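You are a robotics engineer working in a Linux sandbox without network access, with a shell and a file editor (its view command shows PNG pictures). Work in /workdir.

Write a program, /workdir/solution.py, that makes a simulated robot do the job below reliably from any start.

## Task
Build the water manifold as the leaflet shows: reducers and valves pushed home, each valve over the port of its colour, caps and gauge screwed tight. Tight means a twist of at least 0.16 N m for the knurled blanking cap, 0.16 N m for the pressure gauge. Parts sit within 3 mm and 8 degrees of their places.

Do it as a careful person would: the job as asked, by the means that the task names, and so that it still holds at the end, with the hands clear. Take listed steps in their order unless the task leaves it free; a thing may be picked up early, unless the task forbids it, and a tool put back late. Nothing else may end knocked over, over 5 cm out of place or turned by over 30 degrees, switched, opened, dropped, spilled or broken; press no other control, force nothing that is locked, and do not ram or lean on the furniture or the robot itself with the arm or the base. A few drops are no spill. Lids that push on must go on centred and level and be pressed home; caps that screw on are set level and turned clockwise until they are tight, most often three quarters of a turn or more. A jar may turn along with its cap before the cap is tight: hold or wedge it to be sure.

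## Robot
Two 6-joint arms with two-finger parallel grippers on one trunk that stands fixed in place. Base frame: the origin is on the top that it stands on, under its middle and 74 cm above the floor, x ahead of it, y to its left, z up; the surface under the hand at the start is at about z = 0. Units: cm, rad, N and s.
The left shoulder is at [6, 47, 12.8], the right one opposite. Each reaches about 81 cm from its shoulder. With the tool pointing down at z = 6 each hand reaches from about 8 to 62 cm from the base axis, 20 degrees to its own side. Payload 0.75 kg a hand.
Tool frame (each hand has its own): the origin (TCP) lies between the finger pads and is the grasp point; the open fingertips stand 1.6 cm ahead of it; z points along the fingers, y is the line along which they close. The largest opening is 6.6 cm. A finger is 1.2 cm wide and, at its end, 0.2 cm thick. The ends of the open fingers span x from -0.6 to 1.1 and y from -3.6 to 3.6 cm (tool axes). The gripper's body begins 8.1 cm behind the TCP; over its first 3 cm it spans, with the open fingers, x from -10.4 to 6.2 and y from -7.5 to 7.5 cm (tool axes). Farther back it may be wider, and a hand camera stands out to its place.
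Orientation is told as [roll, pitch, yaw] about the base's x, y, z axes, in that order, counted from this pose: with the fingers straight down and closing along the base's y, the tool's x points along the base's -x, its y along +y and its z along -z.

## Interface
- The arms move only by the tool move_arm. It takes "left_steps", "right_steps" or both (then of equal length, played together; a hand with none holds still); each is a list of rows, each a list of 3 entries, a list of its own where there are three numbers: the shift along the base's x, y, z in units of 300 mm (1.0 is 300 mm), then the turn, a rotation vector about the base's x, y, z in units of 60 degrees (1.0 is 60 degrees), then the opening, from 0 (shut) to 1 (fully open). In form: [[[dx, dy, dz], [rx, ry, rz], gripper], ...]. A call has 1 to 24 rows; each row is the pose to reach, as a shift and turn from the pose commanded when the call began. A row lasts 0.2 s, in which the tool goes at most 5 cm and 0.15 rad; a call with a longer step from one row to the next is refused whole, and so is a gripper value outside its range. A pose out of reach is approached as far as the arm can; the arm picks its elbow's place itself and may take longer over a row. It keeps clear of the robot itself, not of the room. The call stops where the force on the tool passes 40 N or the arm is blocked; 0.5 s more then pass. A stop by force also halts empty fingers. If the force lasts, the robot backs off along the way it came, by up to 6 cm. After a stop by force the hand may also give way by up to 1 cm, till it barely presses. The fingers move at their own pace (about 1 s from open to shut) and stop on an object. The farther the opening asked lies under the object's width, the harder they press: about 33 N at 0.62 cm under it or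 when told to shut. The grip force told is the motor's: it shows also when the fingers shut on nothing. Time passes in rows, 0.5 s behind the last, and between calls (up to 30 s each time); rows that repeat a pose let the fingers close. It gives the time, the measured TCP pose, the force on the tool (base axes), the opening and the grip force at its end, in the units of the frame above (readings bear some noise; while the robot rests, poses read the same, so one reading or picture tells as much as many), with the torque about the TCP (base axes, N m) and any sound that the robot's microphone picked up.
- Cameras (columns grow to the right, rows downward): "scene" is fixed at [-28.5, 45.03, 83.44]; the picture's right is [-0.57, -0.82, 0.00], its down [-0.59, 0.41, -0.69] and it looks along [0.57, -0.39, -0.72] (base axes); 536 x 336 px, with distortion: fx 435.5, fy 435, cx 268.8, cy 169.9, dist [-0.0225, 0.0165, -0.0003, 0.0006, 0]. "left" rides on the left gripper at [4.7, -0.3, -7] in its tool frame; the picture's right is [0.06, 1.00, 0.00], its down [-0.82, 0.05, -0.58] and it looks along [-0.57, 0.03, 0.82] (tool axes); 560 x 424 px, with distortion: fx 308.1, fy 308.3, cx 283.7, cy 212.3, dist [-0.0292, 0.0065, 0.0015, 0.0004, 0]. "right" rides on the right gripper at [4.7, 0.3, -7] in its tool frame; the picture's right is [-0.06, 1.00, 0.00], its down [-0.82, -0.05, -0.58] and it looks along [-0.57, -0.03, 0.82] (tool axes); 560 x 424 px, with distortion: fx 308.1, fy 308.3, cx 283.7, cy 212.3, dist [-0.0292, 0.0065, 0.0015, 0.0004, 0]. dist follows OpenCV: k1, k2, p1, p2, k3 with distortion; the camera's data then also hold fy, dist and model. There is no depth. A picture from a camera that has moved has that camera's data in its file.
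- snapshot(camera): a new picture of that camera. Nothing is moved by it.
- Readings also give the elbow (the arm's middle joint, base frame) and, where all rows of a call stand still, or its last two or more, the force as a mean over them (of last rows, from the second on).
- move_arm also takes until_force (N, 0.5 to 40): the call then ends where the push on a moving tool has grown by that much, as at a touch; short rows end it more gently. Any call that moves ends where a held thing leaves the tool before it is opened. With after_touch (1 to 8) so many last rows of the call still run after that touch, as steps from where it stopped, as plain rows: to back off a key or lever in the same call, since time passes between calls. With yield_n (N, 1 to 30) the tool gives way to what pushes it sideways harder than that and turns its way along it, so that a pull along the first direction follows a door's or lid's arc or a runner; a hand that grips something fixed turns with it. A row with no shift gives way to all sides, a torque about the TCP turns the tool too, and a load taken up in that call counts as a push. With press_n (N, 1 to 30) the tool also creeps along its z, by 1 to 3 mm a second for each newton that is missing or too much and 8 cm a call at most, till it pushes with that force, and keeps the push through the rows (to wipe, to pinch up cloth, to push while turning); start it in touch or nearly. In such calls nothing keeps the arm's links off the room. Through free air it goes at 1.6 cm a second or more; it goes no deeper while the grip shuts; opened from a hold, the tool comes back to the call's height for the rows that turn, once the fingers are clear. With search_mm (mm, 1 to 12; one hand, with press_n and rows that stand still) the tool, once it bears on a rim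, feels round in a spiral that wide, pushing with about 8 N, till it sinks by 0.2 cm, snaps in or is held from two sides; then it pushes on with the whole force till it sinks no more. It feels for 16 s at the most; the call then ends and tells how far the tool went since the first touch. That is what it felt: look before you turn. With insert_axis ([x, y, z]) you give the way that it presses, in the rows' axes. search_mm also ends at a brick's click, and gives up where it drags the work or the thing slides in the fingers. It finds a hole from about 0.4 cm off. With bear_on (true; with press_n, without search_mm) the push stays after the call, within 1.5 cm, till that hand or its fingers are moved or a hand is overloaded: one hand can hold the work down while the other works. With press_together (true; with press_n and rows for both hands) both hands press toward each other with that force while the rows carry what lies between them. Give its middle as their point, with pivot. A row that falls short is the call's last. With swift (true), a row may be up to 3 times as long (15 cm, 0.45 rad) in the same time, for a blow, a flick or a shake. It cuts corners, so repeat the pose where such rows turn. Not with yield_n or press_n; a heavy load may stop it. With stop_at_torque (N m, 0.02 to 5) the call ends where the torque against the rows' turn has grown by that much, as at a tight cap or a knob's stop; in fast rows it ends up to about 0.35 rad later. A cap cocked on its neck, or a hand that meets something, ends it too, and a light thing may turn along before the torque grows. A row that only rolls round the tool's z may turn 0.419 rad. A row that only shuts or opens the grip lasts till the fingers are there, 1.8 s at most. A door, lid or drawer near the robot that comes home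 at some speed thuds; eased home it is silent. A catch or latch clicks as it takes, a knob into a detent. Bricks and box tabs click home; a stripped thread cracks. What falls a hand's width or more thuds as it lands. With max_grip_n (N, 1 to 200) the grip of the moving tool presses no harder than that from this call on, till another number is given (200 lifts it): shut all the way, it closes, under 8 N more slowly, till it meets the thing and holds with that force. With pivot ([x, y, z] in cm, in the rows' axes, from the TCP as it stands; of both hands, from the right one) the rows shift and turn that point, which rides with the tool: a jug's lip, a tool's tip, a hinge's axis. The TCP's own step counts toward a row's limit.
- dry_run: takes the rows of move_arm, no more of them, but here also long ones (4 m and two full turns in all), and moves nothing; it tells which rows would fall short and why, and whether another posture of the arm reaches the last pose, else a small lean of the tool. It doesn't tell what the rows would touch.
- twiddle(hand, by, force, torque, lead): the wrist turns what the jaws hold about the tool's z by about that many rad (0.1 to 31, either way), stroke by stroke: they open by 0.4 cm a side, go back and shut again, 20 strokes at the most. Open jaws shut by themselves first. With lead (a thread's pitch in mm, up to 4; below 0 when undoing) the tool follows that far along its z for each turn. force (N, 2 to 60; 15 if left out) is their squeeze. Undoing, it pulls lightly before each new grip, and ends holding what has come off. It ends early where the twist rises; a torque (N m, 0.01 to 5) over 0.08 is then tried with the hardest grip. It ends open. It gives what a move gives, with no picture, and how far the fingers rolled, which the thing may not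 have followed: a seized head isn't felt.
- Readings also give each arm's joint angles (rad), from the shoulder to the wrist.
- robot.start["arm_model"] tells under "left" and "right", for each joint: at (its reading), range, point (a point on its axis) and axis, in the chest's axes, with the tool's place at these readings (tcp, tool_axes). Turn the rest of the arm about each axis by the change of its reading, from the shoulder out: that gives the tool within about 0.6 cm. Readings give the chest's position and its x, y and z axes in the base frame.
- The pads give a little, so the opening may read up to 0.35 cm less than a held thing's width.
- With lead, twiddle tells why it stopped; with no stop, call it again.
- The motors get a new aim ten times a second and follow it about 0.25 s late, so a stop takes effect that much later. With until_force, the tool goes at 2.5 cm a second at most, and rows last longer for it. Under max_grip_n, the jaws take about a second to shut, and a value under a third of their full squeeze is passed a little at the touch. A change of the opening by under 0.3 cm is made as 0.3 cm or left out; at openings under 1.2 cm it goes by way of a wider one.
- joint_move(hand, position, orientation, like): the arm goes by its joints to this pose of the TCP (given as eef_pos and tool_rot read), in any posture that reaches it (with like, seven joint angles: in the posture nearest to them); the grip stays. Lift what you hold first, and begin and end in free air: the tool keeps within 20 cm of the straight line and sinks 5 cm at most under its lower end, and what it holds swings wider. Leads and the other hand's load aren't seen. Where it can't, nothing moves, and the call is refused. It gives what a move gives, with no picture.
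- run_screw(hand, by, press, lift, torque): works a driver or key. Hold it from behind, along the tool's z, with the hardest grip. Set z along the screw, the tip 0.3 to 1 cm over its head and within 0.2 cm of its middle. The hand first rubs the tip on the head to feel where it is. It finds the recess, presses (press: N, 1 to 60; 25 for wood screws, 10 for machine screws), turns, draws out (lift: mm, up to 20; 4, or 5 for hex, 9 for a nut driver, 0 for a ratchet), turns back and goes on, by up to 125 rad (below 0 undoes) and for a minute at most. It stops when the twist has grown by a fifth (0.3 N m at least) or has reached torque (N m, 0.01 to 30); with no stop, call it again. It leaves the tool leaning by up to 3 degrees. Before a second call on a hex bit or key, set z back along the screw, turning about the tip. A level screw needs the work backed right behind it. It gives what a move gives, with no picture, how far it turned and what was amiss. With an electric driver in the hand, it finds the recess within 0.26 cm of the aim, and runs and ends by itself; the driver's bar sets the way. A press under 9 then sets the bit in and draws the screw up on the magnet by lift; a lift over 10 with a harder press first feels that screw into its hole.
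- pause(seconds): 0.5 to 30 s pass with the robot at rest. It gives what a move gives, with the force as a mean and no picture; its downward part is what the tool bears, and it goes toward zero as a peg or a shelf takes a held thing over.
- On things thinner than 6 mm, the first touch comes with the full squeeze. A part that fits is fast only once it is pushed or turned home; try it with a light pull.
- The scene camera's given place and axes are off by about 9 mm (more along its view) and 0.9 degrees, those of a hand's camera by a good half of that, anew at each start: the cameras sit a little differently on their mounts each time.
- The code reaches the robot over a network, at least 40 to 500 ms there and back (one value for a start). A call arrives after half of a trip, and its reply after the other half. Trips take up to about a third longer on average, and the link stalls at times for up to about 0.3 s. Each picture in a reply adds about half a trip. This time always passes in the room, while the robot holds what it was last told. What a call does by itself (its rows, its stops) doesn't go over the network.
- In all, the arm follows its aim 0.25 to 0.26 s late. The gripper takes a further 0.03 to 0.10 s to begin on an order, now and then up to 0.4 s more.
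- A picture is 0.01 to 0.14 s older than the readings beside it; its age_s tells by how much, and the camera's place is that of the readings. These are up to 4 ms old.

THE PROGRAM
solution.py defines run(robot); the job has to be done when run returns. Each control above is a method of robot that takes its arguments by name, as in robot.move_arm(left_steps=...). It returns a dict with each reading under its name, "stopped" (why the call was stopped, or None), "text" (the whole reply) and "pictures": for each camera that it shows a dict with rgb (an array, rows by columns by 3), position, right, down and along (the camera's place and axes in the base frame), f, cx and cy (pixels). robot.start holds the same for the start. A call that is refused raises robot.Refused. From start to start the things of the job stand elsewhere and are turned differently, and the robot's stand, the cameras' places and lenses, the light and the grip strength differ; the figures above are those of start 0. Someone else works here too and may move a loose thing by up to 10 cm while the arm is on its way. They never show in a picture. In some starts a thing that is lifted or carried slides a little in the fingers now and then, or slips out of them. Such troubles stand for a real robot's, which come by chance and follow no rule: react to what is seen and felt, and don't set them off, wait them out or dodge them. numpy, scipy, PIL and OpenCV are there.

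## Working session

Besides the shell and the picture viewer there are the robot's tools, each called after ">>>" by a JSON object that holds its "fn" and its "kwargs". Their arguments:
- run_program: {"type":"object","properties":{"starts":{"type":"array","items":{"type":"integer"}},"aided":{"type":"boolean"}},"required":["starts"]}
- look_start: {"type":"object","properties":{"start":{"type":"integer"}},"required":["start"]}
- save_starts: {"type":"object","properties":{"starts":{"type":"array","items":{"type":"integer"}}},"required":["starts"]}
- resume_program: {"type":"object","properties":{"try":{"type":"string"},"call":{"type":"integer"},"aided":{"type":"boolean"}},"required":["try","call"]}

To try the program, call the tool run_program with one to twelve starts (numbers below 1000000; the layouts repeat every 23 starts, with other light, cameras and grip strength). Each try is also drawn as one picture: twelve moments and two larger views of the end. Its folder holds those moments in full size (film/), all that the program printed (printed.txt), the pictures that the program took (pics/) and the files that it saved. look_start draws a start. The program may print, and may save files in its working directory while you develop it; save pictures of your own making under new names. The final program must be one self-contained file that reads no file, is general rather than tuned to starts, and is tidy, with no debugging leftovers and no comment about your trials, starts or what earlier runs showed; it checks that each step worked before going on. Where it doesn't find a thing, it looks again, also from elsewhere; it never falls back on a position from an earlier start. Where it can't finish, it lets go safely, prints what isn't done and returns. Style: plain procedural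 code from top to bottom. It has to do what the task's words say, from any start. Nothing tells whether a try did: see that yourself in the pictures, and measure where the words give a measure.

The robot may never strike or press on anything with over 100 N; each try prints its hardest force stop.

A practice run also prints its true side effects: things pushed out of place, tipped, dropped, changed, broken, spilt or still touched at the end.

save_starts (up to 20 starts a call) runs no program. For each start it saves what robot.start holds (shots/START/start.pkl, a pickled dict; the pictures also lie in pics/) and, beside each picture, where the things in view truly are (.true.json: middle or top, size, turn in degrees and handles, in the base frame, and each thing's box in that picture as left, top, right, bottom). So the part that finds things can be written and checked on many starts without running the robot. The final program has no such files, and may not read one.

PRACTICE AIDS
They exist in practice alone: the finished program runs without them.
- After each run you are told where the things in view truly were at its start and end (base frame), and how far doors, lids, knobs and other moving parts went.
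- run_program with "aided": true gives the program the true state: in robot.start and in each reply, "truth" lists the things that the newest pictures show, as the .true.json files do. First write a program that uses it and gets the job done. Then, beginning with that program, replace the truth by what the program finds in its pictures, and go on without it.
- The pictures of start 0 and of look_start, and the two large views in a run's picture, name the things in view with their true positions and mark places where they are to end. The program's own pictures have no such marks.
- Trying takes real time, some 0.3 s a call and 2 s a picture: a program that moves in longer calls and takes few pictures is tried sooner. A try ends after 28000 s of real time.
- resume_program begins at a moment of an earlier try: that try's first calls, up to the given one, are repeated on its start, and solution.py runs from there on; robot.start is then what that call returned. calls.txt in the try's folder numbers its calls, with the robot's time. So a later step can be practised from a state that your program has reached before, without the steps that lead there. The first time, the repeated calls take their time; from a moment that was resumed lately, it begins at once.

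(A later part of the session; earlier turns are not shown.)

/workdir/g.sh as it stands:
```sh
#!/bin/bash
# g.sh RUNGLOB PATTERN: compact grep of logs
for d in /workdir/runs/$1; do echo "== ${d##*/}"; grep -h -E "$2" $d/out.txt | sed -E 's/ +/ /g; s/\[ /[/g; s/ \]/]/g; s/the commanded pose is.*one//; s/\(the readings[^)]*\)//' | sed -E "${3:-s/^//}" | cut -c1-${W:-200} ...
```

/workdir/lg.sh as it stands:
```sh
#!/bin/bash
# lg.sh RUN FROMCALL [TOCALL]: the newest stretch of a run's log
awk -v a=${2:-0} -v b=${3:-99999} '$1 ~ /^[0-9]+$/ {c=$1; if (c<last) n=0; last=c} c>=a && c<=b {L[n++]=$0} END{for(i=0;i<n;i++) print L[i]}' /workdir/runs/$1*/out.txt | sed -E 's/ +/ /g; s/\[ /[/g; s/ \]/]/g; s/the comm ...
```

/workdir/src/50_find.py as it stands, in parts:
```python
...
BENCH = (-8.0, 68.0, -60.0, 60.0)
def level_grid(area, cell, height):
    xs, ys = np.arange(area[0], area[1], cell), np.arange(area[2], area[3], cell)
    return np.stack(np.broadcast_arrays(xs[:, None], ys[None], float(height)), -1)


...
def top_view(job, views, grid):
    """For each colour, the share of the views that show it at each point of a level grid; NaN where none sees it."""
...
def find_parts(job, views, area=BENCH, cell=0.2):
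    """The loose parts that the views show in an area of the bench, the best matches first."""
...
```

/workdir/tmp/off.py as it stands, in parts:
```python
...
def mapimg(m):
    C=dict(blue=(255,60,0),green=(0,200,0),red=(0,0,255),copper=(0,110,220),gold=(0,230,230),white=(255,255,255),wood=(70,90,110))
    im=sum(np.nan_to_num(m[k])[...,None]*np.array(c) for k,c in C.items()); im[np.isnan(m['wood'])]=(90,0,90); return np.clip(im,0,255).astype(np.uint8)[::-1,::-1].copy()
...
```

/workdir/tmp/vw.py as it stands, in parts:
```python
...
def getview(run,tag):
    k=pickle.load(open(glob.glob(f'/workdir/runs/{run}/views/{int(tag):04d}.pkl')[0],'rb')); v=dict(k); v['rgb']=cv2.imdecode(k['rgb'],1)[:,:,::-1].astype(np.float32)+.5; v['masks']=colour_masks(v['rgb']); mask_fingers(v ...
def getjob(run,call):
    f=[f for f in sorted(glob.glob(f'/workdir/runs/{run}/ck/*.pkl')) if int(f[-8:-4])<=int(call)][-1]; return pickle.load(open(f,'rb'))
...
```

```bash
cd /workdir; ./g.sh '040*' 'PUSH' 's/^ ?[0-9]+ [0-9.]+ PUSH//; s/tcp \[[-0-9.]+ [-0-9.]+ /[/; s/q5 [-0-9.]+ //; s/ w [0-9.]+//; s/(True|left|right) //g; s/reducer/r/; s/green green/vg/; s/yellow yellow/vy/; s/r yellow/ry/; s/r green/rg/; s/a (short )?snap.*\|/SNAP|/' | awk '/^==/{printf "\n%s\n",$0;next}{k=$1" "$2; if(k!=p) printf "\n  %s:",k; p=k; $1=$2=""; printf "%s;",$0}' | sed -E 's/ +/ /g; s/ tw [-0-9.]+//g; s/0\.0([0-9])/\1/g; s/-?0\.([ \]])/0\1/g' | cut -c1-420
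```

```text
== 040_start0

 work rg: [11.55] z [-1 2] F [2 -4 8] | (8.8, 1, -98.0); [11.07] z [-0. -0.] F [-1 1 13] snap | (8.7, 0, -98.0);
 work ry: [11.77] z [-0. -2] F [7 14 13] | (8.8, 1, -88.0); [11.75] z [0. 1] F [0 2 22] | (8.8, 1, -86.0); [11.64] z [0. 1] F [-4 -9 18] | (8.8, 1, -83.0); [11.2] z [0. 1] F [3 5 26] | (8.8, 1, -80.0); [10.67] z [-0. -0.] F [0 0 27] snap | (8.7, 0, -84.0);
 work vg: [16.29] z [1 -0.] F [3 -2 6] | (13.7, 3, -90.0); [15.73] z [-0. -1] F [6 -7 22] snap | (13.2, 2, -90.0);
== 040_start10

 work rg: [11.35] z [0. -1] F [0 2 22] | (8.8, 1, -80.0); [11.29] z [-0. -1] F [2 -1 22] | (8.8, 1, -80.0); [11.21] z [0. -1] F [-1 4 22] | (8.8, 1, -79.0); [10.68] z [0. 0.] F [-1 4 22] snap | (8.7, 0, -87.0);
 work ry: [11.35] z [-1 -1] F [-5 -10 0] | (8.8, 2, -79.0); [10.75] z [0. 0.] F [-3 -9 14] snap | (8.7, 0, -78.0);
 work vg: [15.71] z [-0. -0.] F [2 -2 14] snap | (13.2, 1, -92.0);
 work vy: [16.19] z [-0. 1] F [0 1 7] | (13.7, 2, -91.0); [15.61] z [-0. -0.] F [0 -1 17] snap | (13.2, 0, -92.0);
== 040_start12

 work rg: [11.49] z [0. -1] F [-4 5 16] | (8.8, 2, -82.0); [11.36] z [1 -1] F [-4 8 19] | (8.8, 2, -82.0); [10.99] z [1 -1] F [-1 1 21] | (8.8, 2, -81.0); [10.81] z [1 -0.] F [2 -1 24] | (8.8, 1, -81.0); [10.73] z [0. -0.] F [1 1 28] snap | (8.7, 0, -81.0);
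 work ry: [11.72] z [-0. -0.] F [2 3 15] | (8.8, 2, -79.0); [11.06] z [0. -0.] F [-5 -8 11] snap | (8.7, 0, -79.0);
 work vg: [16.1] z [-0. 1] F [3 -4 10] | (13.7, 1, -96.0); [15.6] z [-1 0.] F [3 -2 18] snap | (13.2, 1, -96.0);
 work vy: [16.5] z [-0. 1] F [1 -3 4] | (14.0, 1, -91.0); [15.67] z [-0. 1] F [2 0 16] snap | (13.2, 1, -93.0);
== 040_start13

 work rg: [11.67] z [-1 2] F [-1 1 1] | (9.1, 2, -103.0); [10.78] z [-1 1] F [0 -2 14] snap | (8.7, 0, -102.0);
 work ry: [11.22] z [1 -1] F [-3 4 18] | (8.8, 1, -102.0); [11.18] z [0. -1] F [1 -2 22] | (8.7, 0, -101.0); [10.72] z [-0. -0.] F [-2 4 17] | (8.7, 0, -101.0); [10.69] z [1 -0.] F [-1 0 25] | (8.7, 0, -101.0); [10.69] z [0. -1] F [-4 6 20] | (8.7, 0, -101.0);
 tips ry: [10.57] z [0. -0.] F [-2 4 21] | (8.7, 0, -101.0); [10.55] z [0. -1] F [0 -1 28] | (8.7, 0, -101.0); [10.61] z [-0. -1] F [1 -1 35] | (8.7, 0, -101.0); [10.74] z [0. -0.] F [-1 3 29] | (8.7, 0, -101.0); [10.52] z [-0. -1] F [4 -7 33] | (8.7, 0, -101.0); False [10.57] z [0. -1] F [-1 2 0] | (8.7, 0, -101.0); [10.61] z [0. -1] F [4 -6 27] | (8.7, 0, -101.0); [10.61] z [-0. -0.] F [5 -9 39] | (8.7, 0, -101.0);
== 040_start14

 work rg: [11.94] z [-1 1] F [3 -6 6] | (9.2, 2, -169.0); [11.09] z [-1 1] F [-3 3 8] snap | (8.7, 0, -168.0);
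 work ry: [11.53] z [-1 1] F [1 -1 2] | (8.9, 2, -105.0); [11.16] z [-0. 0.] F [-1 2 23] | (8.8, 1, -104.0); [11.07] z [1 -1] F [2 -4 24] | (8.8, 1, -101.0); [10.76] z [0. 0.] F [-4 4 24] | (8.8, 0, -103.0); [10.66] z [0. 0.] F [-1 2 23] snap | (8.7, 0, -107.0);
 work vg: [16.38] z [-0. 1] F [6 -6 9] | (13.7, 2, -92.0); [15.83] z [-0. 0.] F [6 -6 20] snap | (13.2, 2, -91.0);
 work vy: [16.17] z [1 -0.] F [-2 2 8] | (13.7, 2, -92.0); [15.61] z [1 0.] F [0 0 15] snap | (13.2, 0, -92.0);
== 040_start15

 work rg: [11.77] z [-1 1] F [2 -5 1] | (9.1, 2, -103.0); [10.9] z [-0. 1] F [2 -6 19] snap | (8.7, 0, -102.0);
 work ry: [11.46] z [-1 2] F [0 1 -1] | (9.0, 2, -81.0); [10.58] z [-0. 1] F [-1 2 17] snap | (8.7, 0, -80.0);
 work vg: [16.35] z [0. 1] F [3 -6 10] | (13.8, 2, -91.0); [15.78] z [-0. 1] F [2 -2 13] snap | (13.2, 1, -92.0);
 work vy: [16.49] z [0. -0.] F [3 -7 11] | (13.7, 1, -91.0); [15.94] z [0. 0.] F [2 -2 16] snap | (13.2, 1, -91.0);
== 040_start16

 work rg: [11.66] z [-1 2] F [0 -3 4] | (8.9, 1, -91.0); [10.9] z [-1 1] F [4 -6 17] snap | (8.7, 0, -91.0);
 work ry: [10.99] z [-1 -1] F [4 13 11] | (8.8, 1, -79.0); [10.97] z [-0. 0.] F [-3 -6 18] | (8.8, 1, -79.0); [10.85] z [0. 1] F [2 4 25] | (8.8, 0, -77.0); [10.72] z [0. -0.] F [4 13 26] | (8.8, 0, -77.0); [10.68] z [-1 0.] F [0 2 26] snap | (8.7, 0, -79.0);
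 work vg: [16.11] z [0. 1] F [0 3 4] | (13.7, 1, -91.0); [15.65] z [-0. -0.] F [4 -8 20] snap | (13.2, 0, -91.0);
 work vy: [15.8] z [0. -0.] F [-2 7 9] snap | (13.2, 1, -98.0);
== 040_start17

 work rg: [12.4] z [-1 1] F [1 -5 3] | (8.8, 1, -148.0); [11.59] z [-1 1] F [2 -4 16] snap | (8.7, 0, -147.0);
 work ry: [11.1] z [0. -0.] F [-3 -10 7] | (8.7, 0, -81.0);
 work vg: [16.68] z [-1 0.] F [1 0 6] | (13.7, 2, -91.0); [16.2] z [-1 -0.] F [0 0 19] snap | (13.2, 1, -92.0);
 work vy: [16.08] z [-0. -1] F [-5 -11 3] | (13.5, 1, -100.0); [15.82] z [1 1] F [-1 0 19] snap | (13.2, 2, -101.0);
== 040_start2

 work rg: [11.09] z [-1 1] F [0 -3 7] | (8.8, 1, -102.0); [10.89] z [0. -0.] F [0 2 20] | (8.8, 1, -101.0); [10.74] z [0. 0.] F [0 -3 21] | (8.8, 2, -101.0); [10.66] z [0. 0.] F [-2 3 23] snap | (8.7, 0, -101.0);
 work ry: [11.49] z [-1 -1] F [-1 0 1] | (8.8, 2, -90.0); [10.72] z [-0. -0.] F [4 8 19] snap | (8.7, 0, -89.0);
 work vg: [15.96] z [-1 1] F [5 -7 9] | (13.7, 1, -96.0); [15.41] z [-0. 0.] F [-3 4 13] snap | (13.2, 0, -96.0);
 work vy: [15.91] z [1 -0.] F [1 0 8] | (13.7, 2, -91.0); [15.42] z [1 1] F [7 15 22] snap | (13.2, 2, -90.0);
== 040_start4

 work rg: [11.7] z [-1 1] F [3 -5 4] | (9.0, 2, -76.0); [11.38] z [-1 0.] F [1 -1 21] | (8.8, 1, -78.0); [10.72] z [-0. 0.] F [5 -7 18] snap | (8.7, 0, -78.0);
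 work ry: [11.51] z [-1 1] F [0 2 0] | (8.9, 2, -84.0); [11.24] z [0. -1] F [0 0 23] | (8.8, 1, -81.0); [11.06] z [0. -0.] F [-3 6 22] | (8.8, 0, -79.0); [10.82] z [-0. -0.] F [-4 9 23] | (8.8, 0, -77.0); [10.83] z [-0. -1] F [0 2 27] | (8.8, 0, -78.0);
 tips ry: [10.62] z [0. 0.] F [-1 2 27] | (8.8, 0, -79.0); [10.53] z [0. 0.] F [-1 6 30] snap | (8.7, 0, -79.0);
 work vg: [16.3] z [-1 0.] F [3 -4 11] | (13.7, 1, -91.0); [15.74] z [-0. 0.] F [2 0 15] snap | (13.2, 1, -91.0);
 work vy: [16.16] z [0. -0.] F [4 -4 10] | (13.6, 2, -91.0); [15.76] z [0. -1] F [2 1 15] snap | (13.2, 2, -90.0);
== 040_start8

== 040_start9

 work rg: [11.36] z [-1 2] F [0 1 1] | (8.8, 2, -61.0); [10.74] z [-0. -0.] F [3 -5 22] snap | (8.7, 0, -61.0);
 work ry: [11.34] z [-1 -2] F [6 14 9] | (8.8, 1, -83.0); [10.77] z [-0. -0.] F [2 7 17] snap | (8.7, 0, -83.0);
 work vg: [15.75] z [1 -1] F [-2 4 8] | (13.4, 2, -91.0); [15.59] z [0. -1] F [6 -7 24] snap | (13.2, 0, -93.0);
 work vy: [15.83] z [1 -1] F [6 -13 15] | (13.4, 2, -90.0); [15.59] z [0. -0.] F [6 -10 24] snap | (13.2, 0, -91.0);
```

```bash
cd /workdir && ./g.sh '040*' 'LEVER' 's/^ ?[0-9]+ [0-9.]+ LEVER yellow//; s/(left|right) //; s/\.0$//' | tr '\n' ';' | sed 's/==/\n==/g'; echo; grep -h 'reply:' runs/040_start13/out.txt runs/040_start17/out.txt | sed -E 's/ +/ /g' | cut -c1-110 | grep -v 'torque grew' | head -30; ./g.sh '040*' 'end real' | tr '\n' ' '
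```

```text
== 040_start0;
== 040_start10; snug true -6 z 13.2 15.6 tilt 0 rel 97; seen -33 true -35 z 13.2 15.6 tilt 2 rel 84; seen -2 true -3 z 13.2 15.6 tilt 0 rel 84;
== 040_start12; snug true -7 z 13.2 15.6 tilt 2 rel 133; seen -29 true -31 z 13.2 15.6 tilt 2 rel 124; seen -2 true -2 z 13.2 15.6 tilt 0 rel 124;
== 040_start13;
== 040_start14; snug true -7 z 13.2 15.6 tilt 0 rel 16; seen -37 true -38 z 13.2 15.6 tilt 2 rel 3; seen -1 true -2 z 13.2 15.6 tilt 1 rel 3;
== 040_start15; snug true -3 z 13.2 15.6 tilt 0 rel -166; seen -29 true -30 z 13.3 15.6 tilt 2 rel -180; seen -1 true -2 z 13.2 15.6 tilt 0 rel -180;
== 040_start16; snug true -11 z 13.2 15.6 tilt 2 rel 81; seen -36 true -39 z 13.2 15.6 tilt 2 rel 65; seen -3 true -2 z 13.2 15.6 tilt 0 rel 64;
== 040_start17; snug true -13 z 13.2 15.6 tilt 1 rel 112; seen -27 true -27 z 13.3 15.6 tilt 2 rel 93; seen -3 true -2 z 13.2 15.6 tilt 0 rel 93;
== 040_start2; snug true -6 z 13.2 15.6 tilt 0 rel 49; seen -32 true -33 z 13.3 15.6 tilt 2 rel 33; seen -1 true -1 z 13.2 15.6 tilt 2 rel 34;
== 040_start4; snug true -2 z 13.2 15.6 tilt 1 rel -22; seen -19 true -20 z 13.3 15.6 tilt 2 rel -40; seen -2 true -1 z 13.2 15.6 tilt 1 rel -40;
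== 040_start8;
== 040_start9; snug true -5 z 13.2 15.6 tilt 1 rel 53; seen -32 true -34 z 13.2 15.6 tilt 1 rel 38; seen -2 true -2 z 13.2 15.6 tilt 2 rel 38;
 83 246.7 reply: stopped in row 7 (left hand): the held thing left the tool; the commanded pose is now the mea
 161 412.6 reply: None snap
 358 817.6 reply: stopped in row 15 (left hand): the force on the tool passed its limit at 42 N (the readings 
 438 974.5 reply: stopped in row 13 (left hand): the force on the tool passed its limit at 40 N (the readings 
 177 407.8 reply: None snap
 225 490.8 reply: stopped in row 6 (right hand): it sank and bears again, or is held from two sides; the comma
 274 588.6 reply: stopped in row 6 (left hand): it sank and bears again, or is held from two sides; the comman
 285 611.5 reply: None snap
 304 643.5 reply: stopped in row 6 (left hand): the held thing left the tool; the commanded pose is now the me
 385 799.5 reply: None snap
 415 855.5 reply: stopped in row 6 (left hand): it sank and bears again, or is held from two sides; the comman
== 040_start0 1533 3344.5 end real 5387 pics 530 == 040_start10  378 864.3 end real 2357 pics 82 == 040_start12  394 811.1 end real 2291 pics 84 == 040_start13  685 1457.3 end real 3089 pics 181 == 040_start14  411 915.7 end real 2459 pics 89 == 040_start15  387 767.0 end real 2164 pics 86 == 040_start16  416 981.7 end real 2507 pics 85 == 040_start17  482 1004.9 end real 2603 pics 103 == 040_start2  426 833.9 end real 2319 pics 83 == 040_start4  441 869.4 end real 2376 pics 93 == 040_start8  165 387.8 end real 1071 pics 40 == 040_start9  368 744.7 end real 2112 pics 74 
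```

```bash
cd /workdir && W=190 ./lg.sh 040_start8 60 200 | head -60
```

```text
 69 160.6 calibrate (view,view,view,view) -> 0.878 [0] 
 69 160.6 stock [27.47 9.09 0.] 14 gre(11,-6)0.90 red(39,48)0.88 blu(40,2)0.86 red(17,4)0.85 gau(46,-7)0.81 yel(39,-12)0.81 cap(35,42)0.80 red(42,40)0.79 red(6,11)0.73 red(39,20)0.73 cap(30,
 69 160.6 left [0.37 0.17 0.15 -1.37 1.64 -1.63] [-0.17 0.04 0.66] [-0.64 0.55 0.03]
 69 160.6 right [0.35 0.32 -0.41 -0.25 0.98 -0.2] [-1.17 -0.28 1.14] [-0.38 -0.24 -0.35]
 69 160.6 > clear_the_way 
 69 160.6 choose_grasp () {} True -> None [0] 
 69 160.6 > mount reducer green
 69 160.6 > fetch reducer green
 69 160.6 choose_grasp (reducer[38.6 48.4 1.1],reducer[41.8 39.6 1.1],reducer[6. 11.4 1.1],reducer[38.8 19.8 1.1]) (right) False -> (right,reducer[6. 11.4 1.1],False,{}) [0] 
 69 160.6 > pick right reducer[6. 11.4 1.1] False {}
 72 197.3 choose_grasp (reducer[38.6 48.4 1.1],reducer[41.8 39.6 1.1],reducer[38.8 19.8 1.1]) (right) False -> None [0] 
 72 197.3 choose_grasp (reducer[38.6 48.4 1.1],reducer[41.8 39.6 1.1],reducer[38.8 19.8 1.1]) {} True -> (left,reducer[41.8 39.6 1.1],True,{}) [0] 
 72 197.3 > pick left reducer[41.8 39.6 1.1] True {}
 76 211.4 locate reducer sure 0.82 at [41.88 39.45 1.08] moved [0.45 0.01 -0.02] [0. -0. 1.8] tilt 90.0 yaw 39.3 | err [-0.52 0.05 -0.02] tilt 90 yaw -51.0
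 77 214.1 settle left [40.75 40.84 11.23] 1.000 -> 0.480 [0] tcp [40.5 41.16 11.18] z [0.01 -0.01] q5 2.38 F [-6 1 1] tw -0.01 w 3.81 
 78 216.4 settle left [40.75 40.84 4.83] 0.300 -> 0.152 [1] tcp [40.63 40.94 4.88] z [-0. -0.] q5 2.42 F [1 2 5] tw -0.02 w 3.81 
 79 216.4 locate reducer sure 0.85 at [41.88 39.47 1.06] moved [-0.02 0.01 -0.02] [0. -0. 0.1] tilt 90.0 yaw 39.4 | err [-0.52 0.07 -0.04] tilt 90 yaw -51.0
 80 219.6 settle left [40.74 40.87 2.21] -> 0.111 [1] tcp [40.7 40.93 2.32] z [-0. 0.] q5 2.44 F [2 0 5] tw 0.02 w 3.81 
 81 220.9 grip left 2.200 -> True [1] tcp [40.69 40.97 2.21] z [0. 0.] q5 2.44 F [4 0 6] tw 0.03 w 2.04 
 82 222.7 settle left [40.69 40.97 5.21] 0.800 3 -> 0.178 [1] tcp [40.85 40.99 5.33] z [0.01 0.01] q5 2.45 F [0 -1 -9] tw -0.03 w 2.04 
 83 224.8 settle left [40.85 40.99 10.33] 1.500 3 -> 0.169 [1] tcp [41.01 41. 10.37] z [0.01 0.] q5 2.44 F [2 0 -8] tw 0.00 w 2.04 
 84 224.8 locate reducer sure 0.76 at [42.3 39.49 9.36] moved [0.18 0.01 -0.1] [-0. 0.7 0.1] tilt 89.1 yaw 39.4 | err [-0.5 0.09 0.06] tilt 90 yaw 41.0
 84 224.8 > put_down left (right)
 84 224.8 free_place left reducer[41.9 39.5 1.1] ([1.98 0.01 1.05],) 3.800 (right) ((([0. 0. -10.],[200. 200. 10.1],,0.000),([0. 0. 0.],[0. 0. 90.],,2.600),([0. 0. 2.],[0. 0. 3.],,4.600),([6
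 87 234.1 locate reducer sure 0.82 at [7.89 8.1 10.52] moved [0. -0. -0.] [-0. 0. -0.] tilt 90.1 yaw -110.7 | err [-0.61 0.1 0.12] tilt 91 yaw -121.0
 88 238.3 settle left [9.81 7.31 4.15] 0.500 -> 0.125 [1] tcp [9.79 7.42 4.06] z [0.01 -0.] q5 1.13 F [0 -2 5] tw -0.02 w 2.04 
 89 239.6 settle left [9.84 7.3 2.15] 0.200 3 -> 0.164 [1] tcp [9.94 7.39 2.28] z [0.01 0.] q5 1.12 F [0 5 8] tw -0.05 w 2.04 
 89 239.6 > withdraw left 3.800 9.000
 92 244.8 settle left [9.87 7.34 11.25] 1.500 3 -> 0.242 [1] tcp [9.92 7.12 11.39] z [0.01 0.01] q5 1.13 F [-1 -1 -7] tw 0.03 w 3.86 
 92 244.8 choose_grasp (reducer[38.6 48.4 1.1],reducer[38.8 19.8 1.1],reducer[8. 8. 1.1]) (right) False -> (right,reducer[8. 8. 1.1],False,{}) [0] 
 92 244.8 > pick right reducer[8. 8. 1.1] False {}
 96 254.7 choose_grasp (reducer[38.6 48.4 1.1],reducer[38.8 19.8 1.1]) (right) False -> None [0] 
 96 254.7 choose_grasp (reducer[38.6 48.4 1.1],reducer[38.8 19.8 1.1]) {} True -> (left,reducer[38.6 48.4 1.1],True,{}) [0] 
 96 254.7 > pick left reducer[38.6 48.4 1.1] True {}
 101 270.0 locate reducer sure 0.80 at [38.58 48.27 1.07] moved [-0.02 0.07 -0.03] [-0. -0. 0.1] tilt 90.0 yaw 82.6 | err [-0.52 0.07 -0.03] tilt 90 yaw -8.0
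 102 272.9 settle left [34.37 48.82 10.85] 1.000 -> 0.267 [0] tcp [34.56 48.79 11.2] z [0.24 -0.04] q5 2.86 F [-2 0 4] tw -0.07 w 3.86 
 104 276.4 settle left [35.91 48.62 4.64] 0.300 -> 0.107 [2] tcp [35.89 48.58 4.66] z [0.25 -0.02] q5 2.87 F [-1 0 2] tw -0.05 w 3.86 
 105 276.4 locate reducer sure 0.82 at [38.56 48.27 1.05] moved [-0.02 -0. -0.02] [0. 0. -0.2] tilt 90.0 yaw 82.4 | err [-0.54 0.07 -0.05] tilt 90 yaw -8.0
 107 280.5 settle left [36.51 48.54 2.1] -> 0.110 [2] tcp [36.48 48.59 1.96] z [0.23 -0.03] q5 2.84 F [2 0 2] tw 0.04 w 3.86 
 108 281.9 grip left 2.200 -> True [1] tcp [36.44 48.66 1.95] z [0.23 -0.03] q5 2.85 F [-2 0 3] tw 0.01 w 2.04 
 109 283.6 settle left [36.44 48.66 4.95] 0.800 3 -> 0.130 [1] tcp [36.32 48.65 4.95] z [0.23 -0.03] q5 2.87 F [1 0 -10] tw 0.06 w 2.04 
 110 285.7 settle left [35.12 48.81 9.8] 1.500 3 -> 0.059 [1] tcp [35.07 48.83 9.74] z [0.23 -0.03] q5 2.88 F [1 1 -9] tw 0.07 w 2.04 
 111 285.7 locate reducer sure 0.72 at [37.2 48.63 8.93] moved [0.07 0.01 -0.18] [0. 0.1 -0.1] tilt 90.7 yaw 82.6 | err [-0.6 0.13 0.03] tilt 90 yaw 49.0
 111 285.7 > put_down left (right)
 111 285.7 free_place left reducer[38.6 48.3 1.1] ([1.82 0.01 1.33],) 3.800 (right) ((([0. 0. -10.],[200. 200. 10.1],,0.000),([0. 0. 0.],[0. 0. 90.],,2.600),([0. 0. 2.],[0. 0. 3.],,4.600),([
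 114 298.1 locate reducer sure 0.73 at [10.79 6.06 9.84] moved [0.01 -0. 0.] [-0. 0.4 0.] tilt 89.9 yaw -157.6 | err [-0.51 0.16 0.04] tilt 90 yaw -170.0
 115 302.4 settle left [10.98 5.63 3.88] 0.500 -> 0.275 [1] tcp [10.9 5.44 4.15] z [-0.09 0.2] q5 0.22 F [2 -11 11] tw -0.00 w 2.04 
 118 306.6 settle left [10.8 6.07 1.94] 0.200 3 -> 0.975 [3] tcp [10.79 5.42 3.35] z [-0.08 0.19] q5 0.23 F [2 -11 28] tw 0.08 w 2.04 
 118 306.6 > withdraw left 3.800 9.000
 121 311.8 settle left [11.53 3.73 12.28] 1.500 3 -> 0.327 [1] tcp [11.84 3.68 12.13] z [-0.08 0.19] q5 0.24 F [0 -2 -8] tw -0.01 w 3.84 
 121 311.8 choose_grasp (reducer[38.8 19.8 1.1],reducer[10. 8. 1.1]) (right) False -> (right,reducer[10. 8. 1.1],False,{}) [0] 
 121 311.8 > pick right reducer[10. 8. 1.1] False {}
 125 321.9 locate reducer sure 0.54 at [9.51 6.15 1.1] moved [0.36 -0.05 0.] [-0. -0. -1.3] tilt 90.0 yaw -158.8 | err [-0.59 -0.05 -1.] tilt 72 yaw -149.0
 127 326.3 settle right [10.16 4.48 11.25] 1.000 -> 0.138 [1] tcp [10.15 4.58 11.07] z [-0. 0.] q5 2.69 F [1 23 2] tw -0.00 w 3.89 
 129 329.8 settle right [10.16 4.48 4.85] 0.300 -> 0.041 [2] tcp [10.13 4.48 4.87] z [0. -0.] q5 2.69 F [-2 -16 0] tw 0.02 w 3.89 
 130 329.8 locate reducer sure 0.51 at [9.64 6.22 1.1] moved [0.01 -0.15 0.] [-0. -0. -1.8] tilt 90.0 yaw -160.5 | err [-0.46 0.02 -1.] tilt 72 yaw -149.0
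 134 336.4 settle right [10.3 4.54 2.25] -> 0.080 [4] tcp [10.26 4.6 2.18] z [-0. -0.] q5 2.69 F [0 -2 1] tw -0.00 w 3.89 
 135 337.5 grip right 2.200 -> True [1] tcp [10.16 4.6 2.18] z [-0.01 -0.] q5 2.69 F [0 -6 1] tw 0.03 w 2.04 
 136 339.2 settle right [10.16 4.6 5.18] 0.800 3 -> 0.159 [1] tcp [10.19 4.76 5.17] z [-0.01 -0.01] q5 2.69 F [0 4 -8] tw -0.02 w 2.04 
 137 341.4 settle right [10.19 4.76 10.17] 1.500 3 -> 0.163 [1] tcp [10.2 4.91 10.08] z [-0.01 -0.01] q5 2.69 F [1 4 -6] tw 0.01 w 2.04 
```

```bash
cd /workdir && n=$(grep -m1 '> mount yellow' runs/040_start0/out.txt | awk '{print $1}'); W=190 ./lg.sh 040_start0 $n $((n+75)) | head -48
```

```text
 275 673.1 locate green sure 0.87 at [27.73 5.88 13.13] moved [0.01 0.05 -0.07] [-1.3 0.1 0.5] tilt 1.3 yaw -179.1 | err [-0.2 -0.13 -0.07] tilt 2 yaw -90.0
 275 673.1 > mount yellow yellow
 275 673.1 > fetch yellow yellow
 275 673.1 > search yellow
 275 673.1 > look_round (0,0,0)
 310 741.7 stock [27.76 -1.11 0.01] 14 red(38,-47)0.97 gau(14,-11)0.81 yel(22,-2)0.80 red(44,27)0.79 blu(38,1)0.76 cap(21,30)0.75 red(49,10)0.69 cap(48,-14)0.64 cap(42,-6)0.64
 310 741.7 left [-1.63 -0.1 0.16 4.28 1.73 -3.04] [-0.1 -0.27 -0.59] [-0.37 -0.18 -0.2]
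 310 741.7 right [0.53 0.08 -0.18 -0.94 0.43 -0.19] [-0.96 0.07 0.7] [-0.24 -0.35 0.35]
 310 741.7 choose_grasp (yellow[21.6 -1.8 1.4]) (right,left) False -> (right,yellow[21.6 -1.8 1.4],False,{}) [0] 
 310 741.7 > pick right yellow[21.6 -1.8 1.4] False {}
 314 754.2 > search yellow
 314 754.2 > look_round (0,0,0)
 350 826.4 stock [27.76 -1.11 0.01] 14 red(38,-47)0.97 yel(22,-2)0.81 gau(14,-11)0.80 blu(38,1)0.79 red(44,27)0.79 cap(21,30)0.75 red(49,10)0.70 cap(48,-14)0.64 cap(41,-6)0.62
 350 826.4 left [-1.63 -0.1 0.16 4.28 1.73 -3.04] [-0.1 -0.27 -0.59] [-0.37 -0.18 -0.2]
 350 826.4 right [0.53 0.08 -0.18 -0.94 0.43 -0.19] [-0.96 0.07 0.7] [-0.24 -0.35 0.35]
 350 826.4 choose_grasp (yellow[21.6 -1.6 1.4]) (right,left) False -> (left,yellow[21.6 -1.6 1.4],False,{}) [0] 
 350 826.4 > pick left yellow[21.6 -1.6 1.4] False {}
```

```bash
cd /workdir && grep -m2 ' stock' runs/040_start0/out.txt | cut -c1-260; W=190 ./lg.sh 040_start8 137 150 | head -8; ls runs/040_start8/views | head -12 | tr '\n' ' '; cd tmp && python vw.py 2 040_start8:72,96 040_start0:314,354 2>&1 | tail -3
```

```text
  36   68.2   stock [27.77 -1.11  0.01] 14 red(38,-47)0.98 gre(1,-23)0.90 yel(22,-2)0.83 gau(14,-11)0.81 red(32,27)0.79 red(10,10)0.77 red(44,27)0.77 cap(21,30)0.75 blu(38,1)0.74 red(49,10)0.71 cap(42,-6)0.65 cap(48,-14)0.62
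  68  169.2   stock [27.76 -1.11  0.01] 14 red(38,-47)0.98 gre(1,-23)0.90 yel(22,-2)0.84 gau(14,-11)0.81 red(32,27)0.79 red(44,27)0.77 red(10,10)0.76 blu(38,1)0.76 cap(21,30)0.75 red(49,10)0.71 cap(42,-6)0.66 cap(48,-14)0.62
 137 341.4 settle right [10.19 4.76 10.17] 1.500 3 -> 0.163 [1] tcp [10.2 4.91 10.08] z [-0.01 -0.01] q5 2.69 F [1 4 -6] tw 0.01 w 2.04 
 138 341.4 locate reducer sure 0.75 at [9.53 6.61 10.26] moved [0.12 -0.03 -1.31] [-0. 19.1 -0.6] tilt 71.5 yaw -158.3 | err [-0.57 0.11 0.26] tilt 73 yaw -149.0
 138 341.4 > hand_over right
 138 341.4 !! plan_hand_over RuntimeError('no place for the hand-over')
 138 341.4 !! hand_over RuntimeError('no place for the hand-over')
 138 341.4 !! fetch RuntimeError('no place for the hand-over')
 138 341.4 !! mount RuntimeError('no place for the hand-over')
 138 341.4 > back_off 
0072.pkl 0076.pkl 0079.pkl 0084.pkl 0087.pkl 0096.pkl 0101.pkl 0105.pkl 0111.pkl 0114.pkl 0125.pkl 0130.pkl 
```

View /workdir/tmp/a.png

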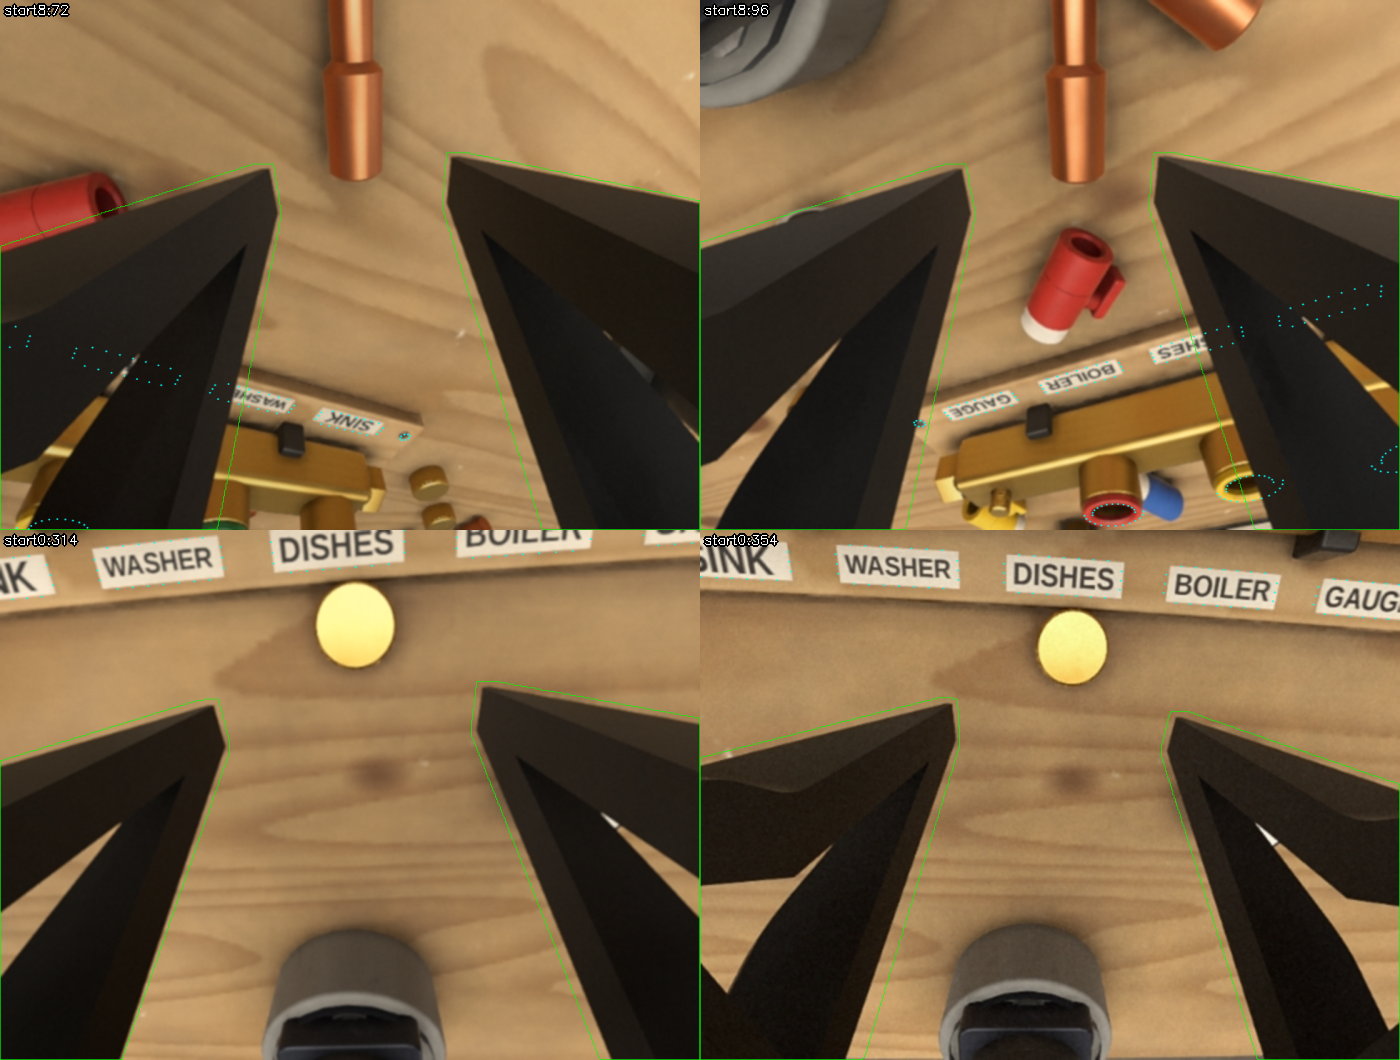

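```bash
cd /workdir && W=170 ./lg.sh 040_start13 79 84 | grep -v '!!' | head -9; W=170 ./lg.sh 040_start17 298 305 | grep -v '!!'| head -10; n=$(grep -m1 'left the tool' runs/036_start6/out.txt | awk '{print $1}'); W=170 ./lg.sh 036_start6 $((n-5)) $n | grep -v '!!' | head; grep -c 'left the tool' runs/036*/out.txt runs/040*/out.txt | tr '\n' ' '; grep -h -E 'thud' runs/036*/out.txt runs/040*/out.txt | cut -c1-150 | head
```

```text
 79 239.6 locate reducer sure 0.75 at [44.8 52.26 1.09] moved [0.02 -0.03 0.] [-0. 0.1 0.] tilt 90.2 yaw -2.8 | err [1. -0.54 -0.01] tilt 90 yaw -92.0
 80 243.2 settle left [44.89 54.05 2.24] -> 0.084 [1] tcp [44.89 54.08 2.35] z [-0. 0.] q5 1.34 F [2 1 5] tw 0.01 w 3.80 
 81 244.7 grip left 2.200 -> True [1] tcp [44.8 54.1 2.28] z [-0.01 0.] q5 1.34 F [-1 -1 5] tw 0.07 w 2.03 
 82 246.7 settle left [44.8 54.1 5.28] 0.800 3 -> 0.266 [1] tcp [45. 54.1 5.61] z [0. 0.] q5 1.33 F [5 0 -7] tw -0.05 w 2.03 
 83 246.7 reply: stopped in row 7 (left hand): the held thing left the tool;  thud
 83 249.5 > back_off 
 298 635.8 settle left [4.97 27.84 4.82] 0.300 -> 0.154 [2] tcp [4.97 27.97 4.71] z [0. -0.] q5 -0.26 F [-2 -5 0] tw 0.10 w 5.71 
 299 635.8 locate yellow sure 0.78 at [5.78 28.18 1.53] moved [-0.03 -0.02 0.11] [0.1 0.1 -0.] tilt 90.2 yaw 162.2 | err [0.39 -0.13 0.19] tilt 90 yaw 162.0
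 301 640.1 settle left [4.99 27.81 2.33] -> 0.124 [2] tcp [5.04 27.84 2.21] z [-0. 0.01] q5 -0.26 F [0 0 3] tw 0.02 w 5.71 
 302 641.9 grip left 4.100 -> True [1] tcp [5. 27.84 2.17] z [-0. 0.01] q5 -0.26 F [0 -5 3] tw -0.09 w 3.98 
 303 643.5 settle left [5. 27.84 5.17] 0.800 3 -> 0.085 [1] tcp [4.96 27.83 5.06] z [-0. 0.01] q5 -0.27 F [0 -1 -9] tw 0.07 w 3.98 
 304 643.5 reply: stopped in row 6 (left hand): the held thing left the tool; 
 304 645.7 > back_off 
 305 646.8 > look_round (-3,4,4)
 393 892.3 settle right [38.33 -12.44 1.99] -> 0.059 [3] tcp [38.34 -12.41 2.06] z [0. -0.] q5 -0.32 F [-7 -8 0] tw -0.05 w 5.74 
 394 894.2 grip right 4.100 -> True [1] tcp [38.5 -12.24 2.17] z [0.01 0.01] q5 -0.32 F [2 1 2] tw -0.02 w 4.00 
 395 896.1 settle right [38.5 -12.24 5.17] 0.800 3 -> 0.049 [1] tcp [38.52 -12.23 5.21] z [0.01 0.] q5 -0.32 F [2 2 -8] tw 0.03 w 4.00 
 396 896.1 reply: stopped in row 5 (right hand): the held thing left the tool; 
 396 898.2 > back_off 
runs/036_start0/out.txt:0 runs/036_start1/out.txt:0 runs/036_start2/out.txt:1 runs/036_start3/out.txt:0 runs/036_start4/out.txt:0 runs/036_start5/out.txt:0 runs/036_start6/out.txt:5 runs/036_start7/out.txt:0 runs/040_start0/out.txt:0 runs/040_start10/out.txt:0 runs/040_start12/out.txt:0 runs/040_start13/out.txt:5 runs/040_start14/out.txt:0 runs/040_start15/out.txt:0 runs/040_start16/out.txt:0 runs/040_start17/out.txt:5 runs/040_start2/out.txt:0 runs/040_start4/out.txt:0 runs/040_start8/out.txt:0 runs/040_start9/out.txt:0 1817 3124.4        reply: None thud, thud
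  83  246.7          reply: stopped in row 7 (left hand): the held thing left the tool; the commanded pose is now the measured one thud
```

```bash
cd /workdir && cat > tmp/s5.py <<'E'
from vw import *
run,a,b=sys.argv[1],int(sys.argv[2]),int(sys.argv[3])
V=[getview(run,f[-8:-4]) for f in sorted(glob.glob(f'/workdir/runs/{run}/views/*.pkl')) if a<=int(f[-8:-4])<=b]
job=getjob(run,b); job.setdefault('refuted',[])
print(len(V),' '.join('%s(%.0f,%.0f)%.2f'%(p['name'][:3],*p['pose'][0][:2],p['score']) for p in find_parts(job,V)))
m=top_view(job,V,level_grid(BENCH,.2,1.25)); cv2.imwrite('a.png',cv2.resize(mapimg(m),None,fx=2,fy=2))
E
cd tmp; python s5.py 040_start0 276 310
```

```text
14 red(38,-47)0.97 gau(14,-11)0.81 yel(22,-2)0.80 red(44,27)0.79 blu(38,1)0.76 cap(21,30)0.75 red(49,10)0.69 yel(48,-2)0.68 cap(48,-14)0.65 cap(42,-6)0.63
```

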